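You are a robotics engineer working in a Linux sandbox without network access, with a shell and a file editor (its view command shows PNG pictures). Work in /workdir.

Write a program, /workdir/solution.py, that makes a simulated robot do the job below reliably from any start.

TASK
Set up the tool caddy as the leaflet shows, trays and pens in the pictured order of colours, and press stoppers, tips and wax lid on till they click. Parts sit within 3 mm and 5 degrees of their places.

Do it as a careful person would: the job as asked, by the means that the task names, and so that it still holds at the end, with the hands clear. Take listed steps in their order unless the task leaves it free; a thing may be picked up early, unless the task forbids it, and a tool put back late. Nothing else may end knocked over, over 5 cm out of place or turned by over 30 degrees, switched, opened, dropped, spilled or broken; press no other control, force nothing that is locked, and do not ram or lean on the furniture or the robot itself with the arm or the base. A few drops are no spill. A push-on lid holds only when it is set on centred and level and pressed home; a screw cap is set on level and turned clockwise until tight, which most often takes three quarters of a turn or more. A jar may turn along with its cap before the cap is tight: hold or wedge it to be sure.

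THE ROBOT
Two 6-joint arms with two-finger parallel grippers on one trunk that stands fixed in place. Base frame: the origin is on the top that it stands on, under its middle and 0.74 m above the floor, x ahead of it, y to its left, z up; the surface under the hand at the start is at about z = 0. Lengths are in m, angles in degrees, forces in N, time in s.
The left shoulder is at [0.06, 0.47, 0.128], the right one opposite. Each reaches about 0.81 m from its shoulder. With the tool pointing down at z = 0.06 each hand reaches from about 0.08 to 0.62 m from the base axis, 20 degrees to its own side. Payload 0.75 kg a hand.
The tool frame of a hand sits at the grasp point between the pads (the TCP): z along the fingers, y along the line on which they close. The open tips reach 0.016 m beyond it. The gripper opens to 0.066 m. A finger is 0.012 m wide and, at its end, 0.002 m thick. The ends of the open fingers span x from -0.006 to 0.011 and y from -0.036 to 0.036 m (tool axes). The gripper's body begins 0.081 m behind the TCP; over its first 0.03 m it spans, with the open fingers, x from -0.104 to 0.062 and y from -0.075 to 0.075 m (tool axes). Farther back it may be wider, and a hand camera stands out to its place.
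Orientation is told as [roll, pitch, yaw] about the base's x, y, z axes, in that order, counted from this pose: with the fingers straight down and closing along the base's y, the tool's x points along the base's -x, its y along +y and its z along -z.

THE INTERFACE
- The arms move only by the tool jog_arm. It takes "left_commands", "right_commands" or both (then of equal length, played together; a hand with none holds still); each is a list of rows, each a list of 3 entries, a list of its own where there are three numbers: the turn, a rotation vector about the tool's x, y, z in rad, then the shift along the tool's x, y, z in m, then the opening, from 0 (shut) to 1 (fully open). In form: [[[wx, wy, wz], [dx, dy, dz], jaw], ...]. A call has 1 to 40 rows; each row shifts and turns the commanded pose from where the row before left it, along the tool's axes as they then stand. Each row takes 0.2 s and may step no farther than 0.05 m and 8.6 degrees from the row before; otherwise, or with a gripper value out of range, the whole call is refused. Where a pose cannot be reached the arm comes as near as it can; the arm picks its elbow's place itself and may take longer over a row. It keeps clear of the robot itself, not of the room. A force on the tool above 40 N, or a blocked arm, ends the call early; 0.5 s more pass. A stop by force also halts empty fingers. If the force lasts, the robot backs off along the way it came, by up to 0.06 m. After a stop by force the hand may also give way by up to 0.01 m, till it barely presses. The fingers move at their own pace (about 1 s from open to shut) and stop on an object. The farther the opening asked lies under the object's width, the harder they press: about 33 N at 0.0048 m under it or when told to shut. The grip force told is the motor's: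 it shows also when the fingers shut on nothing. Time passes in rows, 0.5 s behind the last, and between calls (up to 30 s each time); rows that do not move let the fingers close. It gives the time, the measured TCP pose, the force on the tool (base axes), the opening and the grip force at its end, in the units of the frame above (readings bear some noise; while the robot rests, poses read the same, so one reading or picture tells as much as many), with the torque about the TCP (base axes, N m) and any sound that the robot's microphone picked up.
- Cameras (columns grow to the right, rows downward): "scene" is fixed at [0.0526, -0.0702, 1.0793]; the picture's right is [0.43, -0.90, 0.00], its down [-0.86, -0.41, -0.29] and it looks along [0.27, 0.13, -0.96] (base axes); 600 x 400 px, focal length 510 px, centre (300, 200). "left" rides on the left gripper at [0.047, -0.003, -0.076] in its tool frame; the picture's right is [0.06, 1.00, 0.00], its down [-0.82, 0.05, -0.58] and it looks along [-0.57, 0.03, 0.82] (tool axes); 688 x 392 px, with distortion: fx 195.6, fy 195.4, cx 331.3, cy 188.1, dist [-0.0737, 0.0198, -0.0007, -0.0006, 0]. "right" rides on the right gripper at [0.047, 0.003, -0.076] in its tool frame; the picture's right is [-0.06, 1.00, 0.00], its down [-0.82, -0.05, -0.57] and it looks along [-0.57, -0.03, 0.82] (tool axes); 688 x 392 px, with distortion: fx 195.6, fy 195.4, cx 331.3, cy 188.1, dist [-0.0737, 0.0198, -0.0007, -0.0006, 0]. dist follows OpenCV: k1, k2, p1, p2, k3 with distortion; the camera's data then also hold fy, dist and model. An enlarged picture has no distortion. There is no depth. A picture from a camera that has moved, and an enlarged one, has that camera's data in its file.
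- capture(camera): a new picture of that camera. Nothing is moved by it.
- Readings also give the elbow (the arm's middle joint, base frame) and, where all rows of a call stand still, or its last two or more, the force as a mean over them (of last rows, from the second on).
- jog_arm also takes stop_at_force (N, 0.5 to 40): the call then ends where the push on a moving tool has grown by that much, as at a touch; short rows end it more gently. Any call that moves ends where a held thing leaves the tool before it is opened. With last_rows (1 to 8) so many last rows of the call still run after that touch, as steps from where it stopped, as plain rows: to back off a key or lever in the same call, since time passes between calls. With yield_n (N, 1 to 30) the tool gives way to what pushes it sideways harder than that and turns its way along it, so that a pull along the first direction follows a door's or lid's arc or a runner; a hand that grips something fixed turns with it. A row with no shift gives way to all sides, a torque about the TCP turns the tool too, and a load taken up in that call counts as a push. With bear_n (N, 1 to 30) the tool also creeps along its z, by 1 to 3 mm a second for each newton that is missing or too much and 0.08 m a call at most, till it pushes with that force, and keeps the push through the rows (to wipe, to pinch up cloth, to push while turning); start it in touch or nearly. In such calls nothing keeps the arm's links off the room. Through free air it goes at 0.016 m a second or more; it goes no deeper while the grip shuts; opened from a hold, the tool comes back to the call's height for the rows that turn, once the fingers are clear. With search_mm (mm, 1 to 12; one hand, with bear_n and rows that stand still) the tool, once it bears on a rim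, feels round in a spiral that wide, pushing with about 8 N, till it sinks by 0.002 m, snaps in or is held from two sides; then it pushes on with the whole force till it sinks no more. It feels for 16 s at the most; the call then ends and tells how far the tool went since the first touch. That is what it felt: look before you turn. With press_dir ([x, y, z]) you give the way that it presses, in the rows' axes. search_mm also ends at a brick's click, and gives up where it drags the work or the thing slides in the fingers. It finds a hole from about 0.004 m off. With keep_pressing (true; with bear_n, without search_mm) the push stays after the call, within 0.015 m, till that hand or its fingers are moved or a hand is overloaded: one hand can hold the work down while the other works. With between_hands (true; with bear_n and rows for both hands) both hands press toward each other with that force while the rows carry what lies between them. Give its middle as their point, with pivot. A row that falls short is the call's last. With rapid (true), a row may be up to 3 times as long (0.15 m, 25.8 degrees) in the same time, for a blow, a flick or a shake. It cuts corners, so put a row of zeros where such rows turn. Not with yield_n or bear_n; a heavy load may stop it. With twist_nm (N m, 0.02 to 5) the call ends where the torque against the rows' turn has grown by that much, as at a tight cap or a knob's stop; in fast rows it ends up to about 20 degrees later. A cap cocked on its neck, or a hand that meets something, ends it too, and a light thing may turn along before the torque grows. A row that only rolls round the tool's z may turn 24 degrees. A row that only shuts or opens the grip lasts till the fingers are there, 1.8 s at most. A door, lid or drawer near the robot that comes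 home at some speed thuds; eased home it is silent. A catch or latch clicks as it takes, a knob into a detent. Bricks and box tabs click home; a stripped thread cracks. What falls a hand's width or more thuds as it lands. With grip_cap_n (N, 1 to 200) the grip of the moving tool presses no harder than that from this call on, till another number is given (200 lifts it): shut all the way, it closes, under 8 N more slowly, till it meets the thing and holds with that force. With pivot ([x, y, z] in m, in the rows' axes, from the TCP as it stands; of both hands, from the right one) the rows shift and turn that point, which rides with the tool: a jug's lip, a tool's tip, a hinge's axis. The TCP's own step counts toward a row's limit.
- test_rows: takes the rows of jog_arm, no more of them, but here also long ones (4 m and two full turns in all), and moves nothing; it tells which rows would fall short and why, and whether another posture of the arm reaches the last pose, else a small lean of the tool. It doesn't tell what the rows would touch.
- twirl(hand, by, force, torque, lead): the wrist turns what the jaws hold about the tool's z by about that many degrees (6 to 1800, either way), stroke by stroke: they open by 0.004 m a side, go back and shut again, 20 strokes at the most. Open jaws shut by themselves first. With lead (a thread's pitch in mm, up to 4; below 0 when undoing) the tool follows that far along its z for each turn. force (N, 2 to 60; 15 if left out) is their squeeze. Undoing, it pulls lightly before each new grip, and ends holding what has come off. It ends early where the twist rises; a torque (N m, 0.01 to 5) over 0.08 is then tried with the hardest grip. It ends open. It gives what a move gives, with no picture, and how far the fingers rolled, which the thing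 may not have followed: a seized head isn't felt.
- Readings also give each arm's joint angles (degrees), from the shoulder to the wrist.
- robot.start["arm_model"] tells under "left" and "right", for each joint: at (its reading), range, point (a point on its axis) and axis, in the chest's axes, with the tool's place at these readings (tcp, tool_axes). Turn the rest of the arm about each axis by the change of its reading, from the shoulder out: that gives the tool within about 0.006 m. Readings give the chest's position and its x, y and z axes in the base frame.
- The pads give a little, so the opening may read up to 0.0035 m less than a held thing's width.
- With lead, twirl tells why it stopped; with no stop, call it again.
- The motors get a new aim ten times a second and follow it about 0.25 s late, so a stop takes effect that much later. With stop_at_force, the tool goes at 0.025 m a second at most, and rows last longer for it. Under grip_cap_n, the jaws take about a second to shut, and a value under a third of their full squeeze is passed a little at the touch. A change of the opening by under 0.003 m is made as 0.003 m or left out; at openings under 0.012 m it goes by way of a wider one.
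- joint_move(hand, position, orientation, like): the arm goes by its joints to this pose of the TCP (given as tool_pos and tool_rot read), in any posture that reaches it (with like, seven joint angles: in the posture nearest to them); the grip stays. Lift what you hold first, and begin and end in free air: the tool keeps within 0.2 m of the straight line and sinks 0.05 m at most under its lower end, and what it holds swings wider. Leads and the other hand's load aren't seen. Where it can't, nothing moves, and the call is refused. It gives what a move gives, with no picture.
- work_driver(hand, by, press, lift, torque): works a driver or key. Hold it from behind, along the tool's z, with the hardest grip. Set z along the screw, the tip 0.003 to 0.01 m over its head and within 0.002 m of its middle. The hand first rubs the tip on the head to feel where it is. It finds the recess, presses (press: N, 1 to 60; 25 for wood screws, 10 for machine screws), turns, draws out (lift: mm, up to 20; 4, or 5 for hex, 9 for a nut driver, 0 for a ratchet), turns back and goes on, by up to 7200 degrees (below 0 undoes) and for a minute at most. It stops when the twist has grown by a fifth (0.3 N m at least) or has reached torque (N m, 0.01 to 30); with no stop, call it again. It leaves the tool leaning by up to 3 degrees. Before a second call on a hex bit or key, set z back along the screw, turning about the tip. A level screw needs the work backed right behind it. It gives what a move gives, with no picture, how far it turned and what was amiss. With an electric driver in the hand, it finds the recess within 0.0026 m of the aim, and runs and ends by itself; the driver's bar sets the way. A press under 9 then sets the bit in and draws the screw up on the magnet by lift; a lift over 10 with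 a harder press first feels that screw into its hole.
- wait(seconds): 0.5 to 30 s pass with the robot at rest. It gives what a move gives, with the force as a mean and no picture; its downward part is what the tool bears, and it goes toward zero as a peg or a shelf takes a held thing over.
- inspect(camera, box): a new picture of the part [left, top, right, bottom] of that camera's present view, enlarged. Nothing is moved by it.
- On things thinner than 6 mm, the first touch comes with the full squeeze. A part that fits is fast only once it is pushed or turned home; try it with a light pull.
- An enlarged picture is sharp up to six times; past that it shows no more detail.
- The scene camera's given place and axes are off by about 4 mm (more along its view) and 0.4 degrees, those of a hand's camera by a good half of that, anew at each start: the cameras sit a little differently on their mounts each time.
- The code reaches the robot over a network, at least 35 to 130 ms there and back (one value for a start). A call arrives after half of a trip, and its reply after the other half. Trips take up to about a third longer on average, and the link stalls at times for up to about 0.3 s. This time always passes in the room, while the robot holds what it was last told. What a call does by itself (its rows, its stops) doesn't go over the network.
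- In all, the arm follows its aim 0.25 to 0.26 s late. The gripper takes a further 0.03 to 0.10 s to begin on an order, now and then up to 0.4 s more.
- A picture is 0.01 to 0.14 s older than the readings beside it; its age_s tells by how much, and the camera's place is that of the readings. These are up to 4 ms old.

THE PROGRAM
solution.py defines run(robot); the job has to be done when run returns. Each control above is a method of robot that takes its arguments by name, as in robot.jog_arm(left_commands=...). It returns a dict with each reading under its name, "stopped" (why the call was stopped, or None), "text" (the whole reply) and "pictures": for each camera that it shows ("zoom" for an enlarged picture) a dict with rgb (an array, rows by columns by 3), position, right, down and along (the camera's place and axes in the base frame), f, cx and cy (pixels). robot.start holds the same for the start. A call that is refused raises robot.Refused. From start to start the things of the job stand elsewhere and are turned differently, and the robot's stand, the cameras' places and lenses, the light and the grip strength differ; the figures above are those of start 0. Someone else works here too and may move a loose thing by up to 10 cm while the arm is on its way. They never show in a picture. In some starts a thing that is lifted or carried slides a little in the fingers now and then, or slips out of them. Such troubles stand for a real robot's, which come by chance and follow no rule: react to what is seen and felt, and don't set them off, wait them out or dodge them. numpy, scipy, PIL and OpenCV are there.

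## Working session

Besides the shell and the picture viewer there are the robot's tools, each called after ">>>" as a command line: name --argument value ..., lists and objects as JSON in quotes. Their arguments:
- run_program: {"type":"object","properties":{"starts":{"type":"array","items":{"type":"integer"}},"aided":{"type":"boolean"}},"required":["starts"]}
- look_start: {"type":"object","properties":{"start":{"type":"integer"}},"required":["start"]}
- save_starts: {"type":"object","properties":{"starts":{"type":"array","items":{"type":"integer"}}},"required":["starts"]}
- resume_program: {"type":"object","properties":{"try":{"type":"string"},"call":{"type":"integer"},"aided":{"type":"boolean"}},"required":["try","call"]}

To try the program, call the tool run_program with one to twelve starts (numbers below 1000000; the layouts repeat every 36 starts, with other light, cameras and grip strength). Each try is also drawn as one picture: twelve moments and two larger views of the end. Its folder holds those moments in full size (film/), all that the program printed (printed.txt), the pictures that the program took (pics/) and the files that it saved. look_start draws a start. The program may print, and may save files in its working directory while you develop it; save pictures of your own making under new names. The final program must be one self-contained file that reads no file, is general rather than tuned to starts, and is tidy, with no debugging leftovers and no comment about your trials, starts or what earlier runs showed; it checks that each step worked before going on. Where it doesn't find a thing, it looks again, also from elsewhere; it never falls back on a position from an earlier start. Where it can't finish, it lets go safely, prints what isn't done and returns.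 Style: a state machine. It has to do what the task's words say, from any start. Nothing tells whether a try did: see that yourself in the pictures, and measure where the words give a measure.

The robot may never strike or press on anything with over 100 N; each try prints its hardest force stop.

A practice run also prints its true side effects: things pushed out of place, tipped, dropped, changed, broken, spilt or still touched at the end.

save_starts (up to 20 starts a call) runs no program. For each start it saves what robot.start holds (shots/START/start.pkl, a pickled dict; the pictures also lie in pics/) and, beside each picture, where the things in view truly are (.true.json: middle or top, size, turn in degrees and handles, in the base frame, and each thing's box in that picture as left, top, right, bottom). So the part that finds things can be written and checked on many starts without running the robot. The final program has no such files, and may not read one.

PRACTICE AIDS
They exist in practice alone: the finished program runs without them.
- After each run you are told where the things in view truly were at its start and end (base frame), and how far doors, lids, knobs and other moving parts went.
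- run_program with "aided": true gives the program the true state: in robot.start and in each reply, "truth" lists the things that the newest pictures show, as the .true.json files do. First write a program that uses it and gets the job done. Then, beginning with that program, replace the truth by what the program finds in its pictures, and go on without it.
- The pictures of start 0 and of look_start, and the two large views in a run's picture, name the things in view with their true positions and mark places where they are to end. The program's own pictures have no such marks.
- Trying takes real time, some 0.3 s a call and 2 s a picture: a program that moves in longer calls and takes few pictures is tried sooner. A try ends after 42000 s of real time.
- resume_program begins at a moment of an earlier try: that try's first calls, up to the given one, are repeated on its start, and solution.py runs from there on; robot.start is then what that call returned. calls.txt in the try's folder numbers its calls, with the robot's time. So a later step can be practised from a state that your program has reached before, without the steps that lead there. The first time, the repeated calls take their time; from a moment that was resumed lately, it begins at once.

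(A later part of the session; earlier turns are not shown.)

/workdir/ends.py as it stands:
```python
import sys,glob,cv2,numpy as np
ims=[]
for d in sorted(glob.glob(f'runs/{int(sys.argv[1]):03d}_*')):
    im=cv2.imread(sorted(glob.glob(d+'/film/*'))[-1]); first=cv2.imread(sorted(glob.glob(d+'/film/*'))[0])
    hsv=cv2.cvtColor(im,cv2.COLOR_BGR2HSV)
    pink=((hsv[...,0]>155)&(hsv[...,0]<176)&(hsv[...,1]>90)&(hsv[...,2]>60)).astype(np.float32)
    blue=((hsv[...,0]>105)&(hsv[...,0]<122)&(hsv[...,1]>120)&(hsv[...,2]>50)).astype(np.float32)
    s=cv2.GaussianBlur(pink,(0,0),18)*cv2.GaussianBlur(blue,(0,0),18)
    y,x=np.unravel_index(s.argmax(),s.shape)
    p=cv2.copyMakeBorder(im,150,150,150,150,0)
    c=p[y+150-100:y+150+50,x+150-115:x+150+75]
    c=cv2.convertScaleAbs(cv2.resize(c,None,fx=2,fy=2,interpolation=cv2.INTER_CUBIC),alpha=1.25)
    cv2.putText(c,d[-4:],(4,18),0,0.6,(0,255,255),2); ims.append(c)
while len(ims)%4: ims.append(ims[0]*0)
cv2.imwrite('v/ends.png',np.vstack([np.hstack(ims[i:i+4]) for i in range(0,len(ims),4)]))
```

View /workdir/v/ends.png

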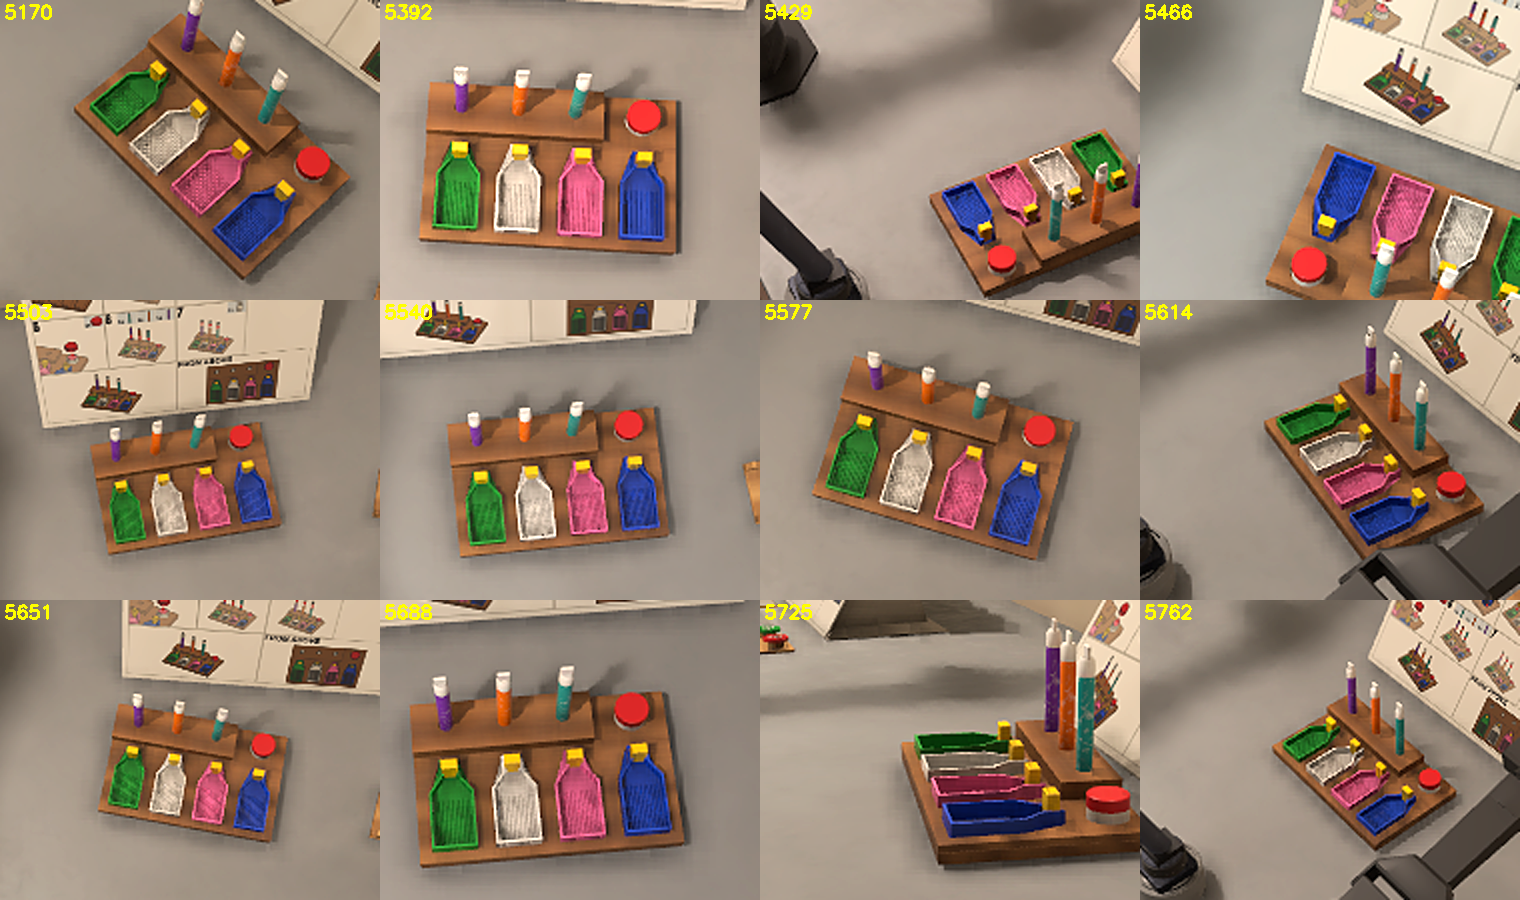

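>>> run_program --starts '[5799,5836,5873,5910,5947,5984,6021,6058,6095,6132,6169,6206]'

```text
start 5799: the program ran to its end; ended at 1152 s after 714 calls; force stops 0; side effects: none; picture: runs/073_start5799/film.png
truly, at the start (base frame, m): tool caddy middle [0.226, -0.001, 0.017], turned 165.0 degrees; spouted tray middle [0.232, 0.266, 0.009], turned 126.0 degrees; spouted tray middle [0.374, 0.442, 0.009], turned 18.0 degrees; spouted tray middle [0.231, 0.41, 0.009], turned -35.0 degrees; spouted tray middle [0.374, 0.18, 0.009], turned 63.0 degrees; resin pen middle [0.264, -0.363, 0.019], turned -60.0 degrees; resin pen middle [0.215, -0.278, 0.019], turned -60.0 degrees; resin pen middle [0.24, -0.322, 0.019], turned -60.0 degrees; wax pot middle [0.435, -0.066, 0.011], turned -177.0 degrees; spout stopper middle [0.653, 0.159, 0.005], turned -53.0 degrees; spout stopper middle [0.421, 0.089, 0.005], turned 77.0 degrees; spout stopper middle [0.584, 0.316, 0.005], turned 75.0 degrees; spout stopper middle [0.519, 0.312, 0.005], turned 34.0 degrees; placer tip middle [0.338, -0.166, 0.007], turned 146.0 degrees; placer tip middle [0.415, -0.416, 0.007], turned -138.0 degrees; placer tip middle [0.497, -0.377, 0.007], turned -83.0 degrees
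truly, at the end (base frame, m): tool caddy middle [0.225, -0.002, 0.017], turned 165.0 degrees; spouted tray middle [0.325, -0.003, 0.021], turned 165.0 degrees; spouted tray middle [0.264, 0.014, 0.021], turned 165.0 degrees; spouted tray middle [0.201, 0.031, 0.021], turned 165.0 degrees; spouted tray middle [0.14, 0.048, 0.021], turned 165.0 degrees; resin pen middle [0.303, -0.083, 0.068], turned -133.0 degrees; resin pen middle [0.245, -0.067, 0.068], turned 114.0 degrees; resin pen middle [0.187, -0.052, 0.068], turned 108.0 degrees; wax pot middle [0.118, -0.032, 0.023], turned 85.0 degrees; spout stopper middle [0.13, 0.012, 0.029], turned -15.0 degrees; spout stopper middle [0.191, -0.005, 0.029], turned -15.0 degrees; spout stopper middle [0.315, -0.038, 0.029], turned -15.0 degrees; spout stopper middle [0.254, -0.022, 0.029], turned -15.0 degrees; placer tip middle [0.303, -0.083, 0.129], turned 166.0 degrees; placer tip middle [0.187, -0.052, 0.129], turned 164.0 degrees; placer tip middle [0.245, -0.067, 0.129], turned -15.0 degrees
The caddy is set up.

start 5836: the program ran to its end; ended at 1064 s after 644 calls; force stops 0; side effects: none; picture: runs/073_start5836/film.png
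truly, at the start (base frame, m): tool caddy middle [0.314, -0.059, 0.017], turned -90.0 degrees; spouted tray middle [0.4, 0.243, 0.009], turned 52.0 degrees; spouted tray middle [0.284, 0.277, 0.009], turned 132.0 degrees; spouted tray middle [0.406, 0.355, 0.009], turned -162.0 degrees; spouted tray middle [0.158, 0.17, 0.009], turned -86.0 degrees; resin pen middle [0.417, -0.405, 0.019], turned -63.0 degrees; resin pen middle [0.373, -0.317, 0.019], turned -63.0 degrees; resin pen middle [0.396, -0.362, 0.019], turned -63.0 degrees; wax pot middle [0.443, -0.185, 0.011], turned -20.0 degrees; spout stopper middle [0.336, 0.41, 0.005], turned -13.0 degrees; spout stopper middle [0.22, 0.422, 0.005], turned -119.0 degrees; spout stopper middle [0.408, 0.147, 0.005], turned -10.0 degrees; spout stopper middle [0.548, 0.33, 0.005], turned 37.0 degrees; placer tip middle [0.177, -0.198, 0.007], turned 97.0 degrees; placer tip middle [0.229, -0.332, 0.007], turned -93.0 degrees; placer tip middle [0.266, -0.292, 0.007], turned 77.0 degrees
truly, at the end (base frame, m): tool caddy middle [0.314, -0.059, 0.017], turned -90.0 degrees; spouted tray middle [0.289, 0.038, 0.021], turned -90.0 degrees; spouted tray middle [0.289, -0.026, 0.021], turned -90.0 degrees; spouted tray middle [0.289, -0.09, 0.021], turned -90.0 degrees; spouted tray middle [0.288, -0.154, 0.021], turned -90.0 degrees; resin pen middle [0.373, 0.037, 0.068], turned 81.0 degrees; resin pen middle [0.372, -0.023, 0.068], turned 109.0 degrees; resin pen middle [0.372, -0.083, 0.068], turned 109.0 degrees; wax pot middle [0.372, -0.155, 0.023], turned 156.0 degrees; spout stopper middle [0.325, -0.154, 0.029], turned 89.0 degrees; spout stopper middle [0.326, -0.091, 0.029], turned 90.0 degrees; spout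 stopper middle [0.326, -0.027, 0.029], turned 90.0 degrees; spout stopper middle [0.326, 0.037, 0.029], turned 90.0 degrees; placer tip middle [0.373, -0.023, 0.129], turned -91.0 degrees; placer tip middle [0.373, 0.037, 0.129], turned 91.0 degrees; placer tip middle [0.372, -0.083, 0.129], turned -92.0 degrees
blue tray: it has moved
The caddy is set up.

start 5873: the program ran to its end; ended at 1113 s after 688 calls; force stops 0; side effects: none; picture: runs/073_start5873/film.png
truly, at the start (base frame, m): tool caddy middle [0.241, 0.197, 0.017], turned 1.0 degrees; spouted tray middle [0.23, 0.511, 0.009], turned -115.0 degrees; spouted tray middle [0.395, 0.51, 0.009], turned -6.0 degrees; spouted tray middle [0.463, 0.608, 0.009], turned 106.0 degrees; spouted tray middle [0.03, 0.27, 0.009], turned 175.0 degrees; resin pen middle [0.239, -0.12, 0.019], turned -102.0 degrees; resin pen middle [0.26, -0.024, 0.019], turned -102.0 degrees; resin pen middle [0.249, -0.073, 0.019], turned -102.0 degrees; wax pot middle [0.4, 0.072, 0.011], turned 0.0 degrees; spout stopper middle [0.276, 0.416, 0.005], turned -124.0 degrees; spout stopper middle [0.37, 0.704, 0.005], turned -179.0 degrees; spout stopper middle [0.11, 0.651, 0.005], turned -5.0 degrees; spout stopper middle [0.205, 0.385, 0.005], turned 51.0 degrees; placer tip middle [0.341, 0.333, 0.007], turned -120.0 degrees; placer tip middle [0.334, -0.175, 0.007], turned 175.0 degrees; placer tip middle [0.466, -0.158, 0.007], turned 17.0 degrees
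truly, at the end (base frame, m): tool caddy middle [0.241, 0.199, 0.017], turned 1.0 degrees; spouted tray middle [0.145, 0.171, 0.021], turned 1.0 degrees; spouted tray middle [0.21, 0.173, 0.021], turned 1.0 degrees; spouted tray middle [0.274, 0.173, 0.021], turned 1.0 degrees; spouted tray middle [0.337, 0.174, 0.021], turned 1.0 degrees; resin pen middle [0.144, 0.256, 0.068], turned -141.0 degrees; resin pen middle [0.204, 0.256, 0.068], turned -141.0 degrees; resin pen middle [0.265, 0.257, 0.068], turned 163.0 degrees; wax pot middle [0.337, 0.257, 0.023], turned 29.0 degrees; spout stopper middle [0.337, 0.211, 0.029], turned -179.0 degrees; spout stopper middle [0.145, 0.208, 0.029], turned -179.0 degrees; spout stopper middle [0.209, 0.21, 0.029], turned 1.0 degrees; placer tip middle [0.144, 0.256, 0.129], turned 1.0 degrees; placer tip middle [0.204, 0.256, 0.13], turned 2.0 degrees; placer tip middle [0.265, 0.257, 0.129], turned 1.0 degrees; wax pot lid middle [0.337, 0.257, 0.033], turned -29.0 degrees
tip of the orange pen: it has moved
tip of the teal pen: it has moved
The caddy is set up.

start 5910: the program ran to its end; ended at 1087 s after 688 calls; force stops 0; side effects: none; picture: runs/073_start5910/film.png
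truly, at the start (base frame, m): tool caddy middle [0.312, 0.035, 0.017], turned -11.0 degrees; spouted tray middle [0.285, 0.214, 0.009], turned 172.0 degrees; spouted tray middle [0.432, 0.211, 0.009], turned 174.0 degrees; spouted tray middle [0.312, 0.363, 0.009], turned -34.0 degrees; spouted tray middle [0.087, 0.159, 0.009], turned 132.0 degrees; resin pen middle [0.379, -0.352, 0.019], turned -104.0 degrees; resin pen middle [0.402, -0.257, 0.019], turned -104.0 degrees; resin pen middle [0.39, -0.305, 0.019], turned -104.0 degrees; wax pot middle [0.121, -0.078, 0.011], turned 154.0 degrees; spout stopper middle [0.351, 0.225, 0.005], turned 101.0 degrees; spout stopper middle [0.355, 0.177, 0.005], turned -2.0 degrees; spout stopper middle [0.418, 0.355, 0.005], turned -55.0 degrees; spout stopper middle [0.203, 0.369, 0.005], turned -78.0 degrees; placer tip middle [0.263, -0.103, 0.007], turned -49.0 degrees; placer tip middle [0.166, -0.187, 0.007], turned 154.0 degrees; placer tip middle [0.49, -0.297, 0.007], turned 69.0 degrees
truly, at the end (base frame, m): tool caddy middle [0.312, 0.035, 0.017], turned -11.0 degrees; spouted tray middle [0.212, 0.028, 0.021], turned -11.0 degrees; spouted tray middle [0.276, 0.015, 0.021], turned -11.0 degrees; spouted tray middle [0.338, 0.004, 0.021], turned -11.0 degrees; spouted tray middle [0.401, -0.01, 0.021], turned -11.0 degrees; resin pen middle [0.229, 0.111, 0.068], turned 103.0 degrees; resin pen middle [0.287, 0.099, 0.068], turned -130.0 degrees; resin pen middle [0.346, 0.088, 0.068], turned 173.0 degrees; wax pot middle [0.417, 0.073, 0.023], turned -106.0 degrees; spout stopper middle [0.409, 0.027, 0.029], turned -11.0 degrees; spout stopper middle [0.219, 0.064, 0.029], turned -11.0 degrees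; spout stopper middle [0.345, 0.04, 0.029], turned -11.0 degrees; spout stopper middle [0.283, 0.052, 0.029], turned -11.0 degrees; placer tip middle [0.346, 0.088, 0.13], turned 169.0 degrees; placer tip middle [0.287, 0.099, 0.129], turned 169.0 degrees; placer tip middle [0.229, 0.11, 0.129], turned 169.0 degrees
pink tray: it has moved
The caddy is set up.

start 5947: the program ran to its end; ended at 1030 s after 610 calls; force stops 0; side effects: none; picture: runs/073_start5947/film.png
truly, at the start (base frame, m): tool caddy middle [0.258, 0.087, 0.017], turned 28.0 degrees; spouted tray middle [0.466, 0.098, 0.009], turned -176.0 degrees; spouted tray middle [0.368, 0.547, 0.009], turned 93.0 degrees; spouted tray middle [0.589, 0.363, 0.009], turned 173.0 degrees; spouted tray middle [0.194, 0.327, 0.009], turned 93.0 degrees; resin pen middle [0.283, -0.238, 0.019], turned -101.0 degrees; resin pen middle [0.301, -0.142, 0.019], turned -101.0 degrees; resin pen middle [0.292, -0.191, 0.019], turned -101.0 degrees; wax pot middle [0.464, -0.074, 0.011], turned -80.0 degrees; spout stopper middle [0.395, 0.284, 0.005], turned -49.0 degrees; spout stopper middle [0.456, 0.256, 0.005], turned -161.0 degrees; spout stopper middle [0.488, 0.384, 0.005], turned -138.0 degrees; spout stopper middle [0.335, 0.425, 0.005], turned 22.0 degrees; placer tip middle [0.477, 0.002, 0.007], turned 58.0 degrees; placer tip middle [0.198, -0.175, 0.007], turned 131.0 degrees; placer tip middle [0.447, -0.163, 0.007], turned 40.0 degrees
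truly, at the end (base frame, m): tool caddy middle [0.258, 0.088, 0.017], turned 28.0 degrees; spouted tray middle [0.185, 0.02, 0.021], turned 28.0 degrees; spouted tray middle [0.241, 0.05, 0.021], turned 28.0 degrees; spouted tray middle [0.299, 0.08, 0.021], turned 27.0 degrees; spouted tray middle [0.354, 0.109, 0.021], turned 28.0 degrees; resin pen middle [0.146, 0.095, 0.068], turned -167.0 degrees; resin pen middle [0.199, 0.122, 0.068], turned -129.0 degrees; resin pen middle [0.252, 0.15, 0.068], turned -177.0 degrees; wax pot middle [0.316, 0.184, 0.023], turned -113.0 degrees; spout stopper middle [0.282, 0.112, 0.029], turned -153.0 degrees; spout stopper middle [0.224, 0.083, 0.029], turned -152.0 degrees; spout stopper middle [0.337, 0.142, 0.029], turned -153.0 degrees; spout stopper middle [0.168, 0.052, 0.029], turned -152.0 degrees; placer tip middle [0.146, 0.095, 0.129], turned -152.0 degrees; placer tip middle [0.252, 0.15, 0.129], turned -153.0 degrees; placer tip middle [0.199, 0.122, 0.129], turned 29.0 degrees
The caddy is set up.

start 5984: the program ran to its end; ended at 1018 s after 617 calls; force stops 0; side effects: none; picture: runs/073_start5984/film.png
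truly, at the start (base frame, m): tool caddy middle [0.28, 0.03, 0.017], turned -90.0 degrees; spouted tray middle [0.128, 0.306, 0.009], turned -104.0 degrees; spouted tray middle [0.331, 0.3, 0.009], turned -123.0 degrees; spouted tray middle [0.29, 0.405, 0.009], turned -92.0 degrees; spouted tray middle [0.109, 0.047, 0.009], turned -151.0 degrees; resin pen middle [0.226, -0.301, 0.019], turned -100.0 degrees; resin pen middle [0.242, -0.205, 0.019], turned -100.0 degrees; resin pen middle [0.234, -0.254, 0.019], turned -100.0 degrees; wax pot middle [0.082, -0.093, 0.011], turned -90.0 degrees; spout stopper middle [0.4, 0.09, 0.005], turned -26.0 degrees; spout stopper middle [0.467, 0.394, 0.005], turned 124.0 degrees; spout stopper middle [0.395, 0.383, 0.005], turned -96.0 degrees; spout stopper middle [0.428, 0.299, 0.005], turned -149.0 degrees; placer tip middle [0.415, 0.022, 0.007], turned -117.0 degrees; placer tip middle [0.398, -0.35, 0.007], turned -138.0 degrees; placer tip middle [0.41, -0.229, 0.007], turned -101.0 degrees
truly, at the end (base frame, m): tool caddy middle [0.28, 0.03, 0.017], turned -90.0 degrees; spouted tray middle [0.254, 0.125, 0.021], turned -90.0 degrees; spouted tray middle [0.255, 0.062, 0.021], turned -90.0 degrees; spouted tray middle [0.255, -0.002, 0.021], turned -91.0 degrees; spouted tray middle [0.254, -0.065, 0.021], turned -90.0 degrees; resin pen middle [0.338, 0.126, 0.068], turned 109.0 degrees; resin pen middle [0.338, 0.066, 0.068], turned 100.0 degrees; resin pen middle [0.338, 0.006, 0.068], turned 112.0 degrees; wax pot middle [0.338, -0.066, 0.023], turned -161.0 degrees; spout stopper middle [0.291, 0.125, 0.029], turned 90.0 degrees; spout stopper middle [0.291, -0.065, 0.029], turned 90.0 degrees;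 spout stopper middle [0.292, 0.061, 0.029], turned 89.0 degrees; spout stopper middle [0.292, -0.002, 0.029], turned 90.0 degrees; placer tip middle [0.338, 0.126, 0.129], turned 90.0 degrees; placer tip middle [0.338, 0.006, 0.129], turned -91.0 degrees; placer tip middle [0.338, 0.066, 0.129], turned -90.0 degrees
The caddy is set up.

start 6021: the program ran to its end; ended at 1023 s after 620 calls; force stops 0; side effects: none; picture: runs/073_start6021/film.png
truly, at the start (base frame, m): tool caddy middle [0.25, -0.066, 0.017], turned -172.0 degrees; spouted tray middle [0.346, 0.302, 0.009], turned -71.0 degrees; spouted tray middle [0.461, 0.121, 0.009], turned -9.0 degrees; spouted tray middle [0.495, 0.407, 0.009], turned -119.0 degrees; spouted tray middle [0.304, 0.17, 0.009], turned -91.0 degrees; resin pen middle [0.236, -0.4, 0.019], turned -105.0 degrees; resin pen middle [0.261, -0.306, 0.019], turned -105.0 degrees; resin pen middle [0.248, -0.354, 0.019], turned -105.0 degrees; wax pot middle [0.19, -0.221, 0.011], turned -102.0 degrees; spout stopper middle [0.219, 0.144, 0.005], turned -100.0 degrees; spout stopper middle [0.247, 0.102, 0.005], turned 124.0 degrees; spout stopper middle [0.443, -0.049, 0.005], turned -6.0 degrees; spout stopper middle [0.318, 0.089, 0.005], turned 167.0 degrees; placer tip middle [0.398, 0.162, 0.007], turned -108.0 degrees; placer tip middle [0.477, -0.319, 0.007], turned -151.0 degrees; placer tip middle [0.266, -0.246, 0.007], turned 86.0 degrees
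truly, at the end (base frame, m): tool caddy middle [0.25, -0.067, 0.017], turned -172.0 degrees; spouted tray middle [0.342, -0.027, 0.021], turned -171.0 degrees; spouted tray middle [0.278, -0.036, 0.021], turned -172.0 degrees; spouted tray middle [0.215, -0.046, 0.021], turned -172.0 degrees; spouted tray middle [0.151, -0.055, 0.021], turned -172.0 degrees; resin pen middle [0.354, -0.11, 0.068], turned -168.0 degrees; resin pen middle [0.294, -0.118, 0.068], turned 179.0 degrees; resin pen middle [0.235, -0.128, 0.068], turned 104.0 degrees; wax pot middle [0.163, -0.137, 0.023], turned -172.0 degrees; spout stopper middle [0.347, -0.063, 0.029], turned 9.0 degrees; spout stopper middle [0.156, -0.092, 0.029], turned -172.0 degrees; spout stopper middle [0.22, -0.082, 0.029], turned -172.0 degrees; spout stopper middle [0.283, -0.073, 0.029], turned 8.0 degrees; placer tip middle [0.354, -0.11, 0.129], turned -172.0 degrees; placer tip middle [0.294, -0.118, 0.129], turned 7.0 degrees; placer tip middle [0.235, -0.128, 0.129], turned -172.0 degrees
The caddy is set up.

start 6058: the program ran to its end; ended at 1070 s after 683 calls; force stops 0; side effects: none; picture: runs/073_start6058/film.png
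truly, at the start (base frame, m): tool caddy middle [0.365, -0.003, 0.017], turned -100.0 degrees; spouted tray middle [0.52, 0.391, 0.009], turned 59.0 degrees; spouted tray middle [0.371, 0.266, 0.009], turned 75.0 degrees; spouted tray middle [0.395, 0.463, 0.009], turned 127.0 degrees; spouted tray middle [0.178, 0.105, 0.009], turned -51.0 degrees; resin pen middle [0.242, -0.397, 0.019], turned -82.0 degrees; resin pen middle [0.228, -0.3, 0.019], turned -82.0 degrees; resin pen middle [0.235, -0.35, 0.019], turned -82.0 degrees; wax pot middle [0.209, -0.169, 0.011], turned 129.0 degrees; spout stopper middle [0.269, 0.199, 0.005], turned -143.0 degrees; spout stopper middle [0.461, 0.214, 0.005], turned -179.0 degrees; spout stopper middle [0.333, 0.348, 0.005], turned -10.0 degrees; spout stopper middle [0.161, 0.204, 0.005], turned 40.0 degrees; placer tip middle [0.204, -0.064, 0.007], turned 124.0 degrees; placer tip middle [0.29, -0.238, 0.007], turned 49.0 degrees; placer tip middle [0.41, -0.37, 0.007], turned 61.0 degrees
truly, at the end (base frame, m): tool caddy middle [0.365, -0.003, 0.017], turned -100.0 degrees; spouted tray middle [0.357, 0.096, 0.021], turned -100.0 degrees; spouted tray middle [0.346, 0.033, 0.021], turned -100.0 degrees; spouted tray middle [0.335, -0.03, 0.021], turned -100.0 degrees; spouted tray middle [0.323, -0.093, 0.021], turned -100.0 degrees; resin pen middle [0.44, 0.081, 0.068], turned 169.0 degrees; resin pen middle [0.429, 0.023, 0.068], turned 126.0 degrees; resin pen middle [0.418, -0.037, 0.068], turned 75.0 degrees; wax pot middle [0.405, -0.107, 0.023], turned -151.0 degrees; spout stopper middle [0.393, 0.09, 0.029], turned 79.0 degrees; spout stopper middle [0.359, -0.1, 0.029], turned 80.0 degrees; spout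 stopper middle [0.371, -0.036, 0.029], turned 80.0 degrees; spout stopper middle [0.382, 0.027, 0.029], turned 80.0 degrees; placer tip middle [0.418, -0.036, 0.129], turned -101.0 degrees; placer tip middle [0.44, 0.081, 0.129], turned -100.0 degrees; placer tip middle [0.429, 0.023, 0.129], turned -100.0 degrees
The caddy is set up.

start 6095: the program ran to its end; ended at 1041 s after 595 calls; force stops 0; side effects: none; picture: runs/073_start6095/film.png
truly, at the start (base frame, m): tool caddy middle [0.33, 0.08, 0.017], turned -90.0 degrees; spouted tray middle [0.068, 0.181, 0.009], turned 39.0 degrees; spouted tray middle [0.6, 0.4, 0.009], turned -61.0 degrees; spouted tray middle [0.221, 0.483, 0.009], turned 148.0 degrees; spouted tray middle [0.332, 0.321, 0.009], turned 148.0 degrees; resin pen middle [0.314, -0.307, 0.019], turned -85.0 degrees; resin pen middle [0.305, -0.21, 0.019], turned -85.0 degrees; resin pen middle [0.31, -0.26, 0.019], turned -85.0 degrees; wax pot middle [0.32, -0.105, 0.011], turned 160.0 degrees; spout stopper middle [0.506, 0.289, 0.005], turned -125.0 degrees; spout stopper middle [0.439, 0.436, 0.005], turned -149.0 degrees; spout stopper middle [0.464, 0.215, 0.005], turned 5.0 degrees; spout stopper middle [0.426, 0.341, 0.005], turned 17.0 degrees; placer tip middle [0.46, 0.08, 0.007], turned 58.0 degrees; placer tip middle [0.409, -0.221, 0.007], turned 143.0 degrees; placer tip middle [0.211, -0.198, 0.007], turned 101.0 degrees
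truly, at the end (base frame, m): tool caddy middle [0.33, 0.08, 0.017], turned -90.0 degrees; spouted tray middle [0.304, 0.175, 0.021], turned -90.0 degrees; spouted tray middle [0.304, 0.111, 0.021], turned -90.0 degrees; spouted tray middle [0.304, 0.048, 0.021], turned -91.0 degrees; spouted tray middle [0.304, -0.017, 0.021], turned -90.0 degrees; resin pen middle [0.388, 0.176, 0.068], turned 160.0 degrees; resin pen middle [0.388, 0.116, 0.068], turned -175.0 degrees; resin pen middle [0.388, 0.056, 0.068], turned 80.0 degrees; wax pot middle [0.388, -0.016, 0.023], turned -26.0 degrees; spout stopper middle [0.341, 0.175, 0.029], turned 90.0 degrees; spout stopper middle [0.341, 0.111, 0.029], turned 90.0 degrees; spout stopper middle [0.341, 0.047, 0.029], turned 90.0 degrees; spout stopper middle [0.341, -0.017, 0.029], turned 90.0 degrees; placer tip middle [0.388, 0.116, 0.129], turned -91.0 degrees; placer tip middle [0.388, 0.176, 0.129], turned -90.0 degrees; placer tip middle [0.388, 0.056, 0.129], turned -90.0 degrees
The caddy is set up.

start 6132: the program ran to its end; ended at 1006 s after 616 calls; force stops 0; side effects: none; picture: runs/073_start6132/film.png
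truly, at the start (base frame, m): tool caddy middle [0.342, -0.012, 0.017], turned -87.0 degrees; spouted tray middle [0.382, 0.282, 0.009], turned -53.0 degrees; spouted tray middle [0.169, 0.194, 0.009], turned -178.0 degrees; spouted tray middle [0.178, 0.328, 0.009], turned 18.0 degrees; spouted tray middle [0.154, -0.001, 0.009], turned 86.0 degrees; resin pen middle [0.226, -0.35, 0.019], turned -117.0 degrees; resin pen middle [0.271, -0.263, 0.019], turned -117.0 degrees; resin pen middle [0.248, -0.308, 0.019], turned -117.0 degrees; wax pot middle [0.467, -0.144, 0.011], turned -85.0 degrees; spout stopper middle [0.486, -0.087, 0.005], turned -90.0 degrees; spout stopper middle [0.549, 0.224, 0.005], turned -176.0 degrees; spout stopper middle [0.363, 0.163, 0.005], turned 49.0 degrees; spout stopper middle [0.519, 0.173, 0.005], turned 59.0 degrees; placer tip middle [0.315, -0.184, 0.007], turned -105.0 degrees; placer tip middle [0.386, -0.341, 0.007], turned -59.0 degrees; placer tip middle [0.394, -0.482, 0.007], turned -84.0 degrees
truly, at the end (base frame, m): tool caddy middle [0.342, -0.012, 0.017], turned -87.0 degrees; spouted tray middle [0.31, 0.081, 0.021], turned -86.0 degrees; spouted tray middle [0.314, 0.018, 0.021], turned -87.0 degrees; spouted tray middle [0.318, -0.045, 0.021], turned -87.0 degrees; spouted tray middle [0.322, -0.11, 0.021], turned -87.0 degrees; resin pen middle [0.394, 0.087, 0.068], turned -163.0 degrees; resin pen middle [0.397, 0.028, 0.068], turned 105.0 degrees; resin pen middle [0.401, -0.033, 0.068], turned 59.0 degrees; wax pot middle [0.406, -0.105, 0.023], turned 171.0 degrees; spout stopper middle [0.359, -0.108, 0.029], turned 93.0 degrees; spout stopper middle [0.347, 0.084, 0.029], turned 93.0 degrees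; spout stopper middle [0.355, -0.043, 0.029], turned 94.0 degrees; spout stopper middle [0.351, 0.02, 0.029], turned 94.0 degrees; placer tip middle [0.401, -0.033, 0.129], turned -87.0 degrees; placer tip middle [0.394, 0.087, 0.129], turned -87.0 degrees; placer tip middle [0.397, 0.028, 0.129], turned 94.0 degrees
The caddy is set up.

start 6169: the program ran to its end; ended at 983 s after 617 calls; force stops 0; side effects: none; picture: runs/073_start6169/film.png
truly, at the start (base frame, m): tool caddy middle [0.331, -0.042, 0.017], turned -91.0 degrees; spouted tray middle [0.389, 0.214, 0.009], turned 26.0 degrees; spouted tray middle [0.463, 0.094, 0.009], turned 178.0 degrees; spouted tray middle [0.569, 0.307, 0.009], turned 110.0 degrees; spouted tray middle [0.121, 0.289, 0.009], turned 162.0 degrees; resin pen middle [0.24, -0.375, 0.019], turned -114.0 degrees; resin pen middle [0.279, -0.285, 0.019], turned -114.0 degrees; resin pen middle [0.259, -0.331, 0.019], turned -114.0 degrees; wax pot middle [0.208, -0.186, 0.011], turned -104.0 degrees; spout stopper middle [0.324, 0.149, 0.005], turned -1.0 degrees; spout stopper middle [0.265, 0.172, 0.005], turned -50.0 degrees; spout stopper middle [0.332, 0.312, 0.005], turned 78.0 degrees; spout stopper middle [0.267, 0.298, 0.005], turned -127.0 degrees; placer tip middle [0.32, -0.223, 0.007], turned -155.0 degrees; placer tip middle [0.475, -0.319, 0.007], turned 47.0 degrees; placer tip middle [0.381, -0.29, 0.007], turned -176.0 degrees
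truly, at the end (base frame, m): tool caddy middle [0.331, -0.042, 0.017], turned -91.0 degrees; spouted tray middle [0.308, 0.053, 0.021], turned -91.0 degrees; spouted tray middle [0.306, -0.01, 0.021], turned -91.0 degrees; spouted tray middle [0.305, -0.074, 0.021], turned -91.0 degrees; spouted tray middle [0.304, -0.137, 0.021], turned -91.0 degrees; resin pen middle [0.391, 0.052, 0.068], turned -176.0 degrees; resin pen middle [0.39, -0.007, 0.068], turned -140.0 degrees; resin pen middle [0.389, -0.067, 0.068], turned 116.0 degrees; wax pot middle [0.388, -0.139, 0.023], turned -63.0 degrees; spout stopper middle [0.344, 0.053, 0.029], turned 89.0 degrees; spout stopper middle [0.342, -0.075, 0.029], turned 89.0 degrees; spout stopper middle [0.341, -0.138, 0.029], turned -91.0 degrees; spout stopper middle [0.343, -0.011, 0.029], turned 89.0 degrees; placer tip middle [0.389, -0.067, 0.129], turned -91.0 degrees; placer tip middle [0.391, 0.053, 0.129], turned -91.0 degrees; placer tip middle [0.39, -0.007, 0.129], turned -91.0 degrees
The caddy is set up.

start 6206: the program ran to its end; ended at 1017 s after 611 calls; force stops 0; side effects: none; picture: runs/073_start6206/film.png
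truly, at the start (base frame, m): tool caddy middle [0.28, 0.03, 0.017], turned -90.0 degrees; spouted tray middle [0.446, 0.479, 0.009], turned 100.0 degrees; spouted tray middle [0.419, 0.348, 0.009], turned -31.0 degrees; spouted tray middle [0.269, 0.468, 0.009], turned -99.0 degrees; spouted tray middle [0.203, 0.231, 0.009], turned -64.0 degrees; resin pen middle [0.257, -0.319, 0.019], turned -90.0 degrees; resin pen middle [0.257, -0.221, 0.019], turned -90.0 degrees; resin pen middle [0.257, -0.271, 0.019], turned -90.0 degrees; wax pot middle [0.084, 0.011, 0.011], turned -96.0 degrees; spout stopper middle [0.4, 0.187, 0.005], turned -7.0 degrees; spout stopper middle [0.282, 0.388, 0.005], turned 46.0 degrees; spout stopper middle [0.31, 0.202, 0.005], turned -162.0 degrees; spout stopper middle [0.391, -0.008, 0.005], turned 106.0 degrees; placer tip middle [0.286, -0.156, 0.007], turned -152.0 degrees; placer tip middle [0.285, -0.402, 0.007], turned -110.0 degrees; placer tip middle [0.085, -0.24, 0.007], turned 62.0 degrees
truly, at the end (base frame, m): tool caddy middle [0.28, 0.03, 0.017], turned -90.0 degrees; spouted tray middle [0.254, 0.127, 0.021], turned -90.0 degrees; spouted tray middle [0.255, 0.062, 0.021], turned -90.0 degrees; spouted tray middle [0.254, -0.001, 0.021], turned -90.0 degrees; spouted tray middle [0.254, -0.066, 0.021], turned -90.0 degrees; resin pen middle [0.338, 0.126, 0.068], turned 126.0 degrees; resin pen middle [0.338, 0.066, 0.068], turned 128.0 degrees; resin pen middle [0.338, 0.006, 0.068], turned 167.0 degrees; wax pot middle [0.337, -0.066, 0.023], turned -5.0 degrees; spout stopper middle [0.291, -0.002, 0.029], turned 90.0 degrees; spout stopper middle [0.291, 0.126, 0.029], turned 90.0 degrees; spout stopper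 middle [0.291, -0.067, 0.029], turned 90.0 degrees; spout stopper middle [0.292, 0.062, 0.029], turned 90.0 degrees; placer tip middle [0.338, 0.006, 0.129], turned -90.0 degrees; placer tip middle [0.338, 0.126, 0.129], turned 90.0 degrees; placer tip middle [0.338, 0.066, 0.129], turned -91.0 degrees
The caddy is set up.
```

```bash
cd /workdir && sed -i 's/c=p\[y+150-100:y+150+50,x+150-115:x+150+75\]/c=p[y+150-105:y+150+85,x+150-125:x+150+115]/; s/fx=2,fy=2/fx=1.5,fy=1.5/' ends.py && python ends.py 73
```

```text
(no output)
```

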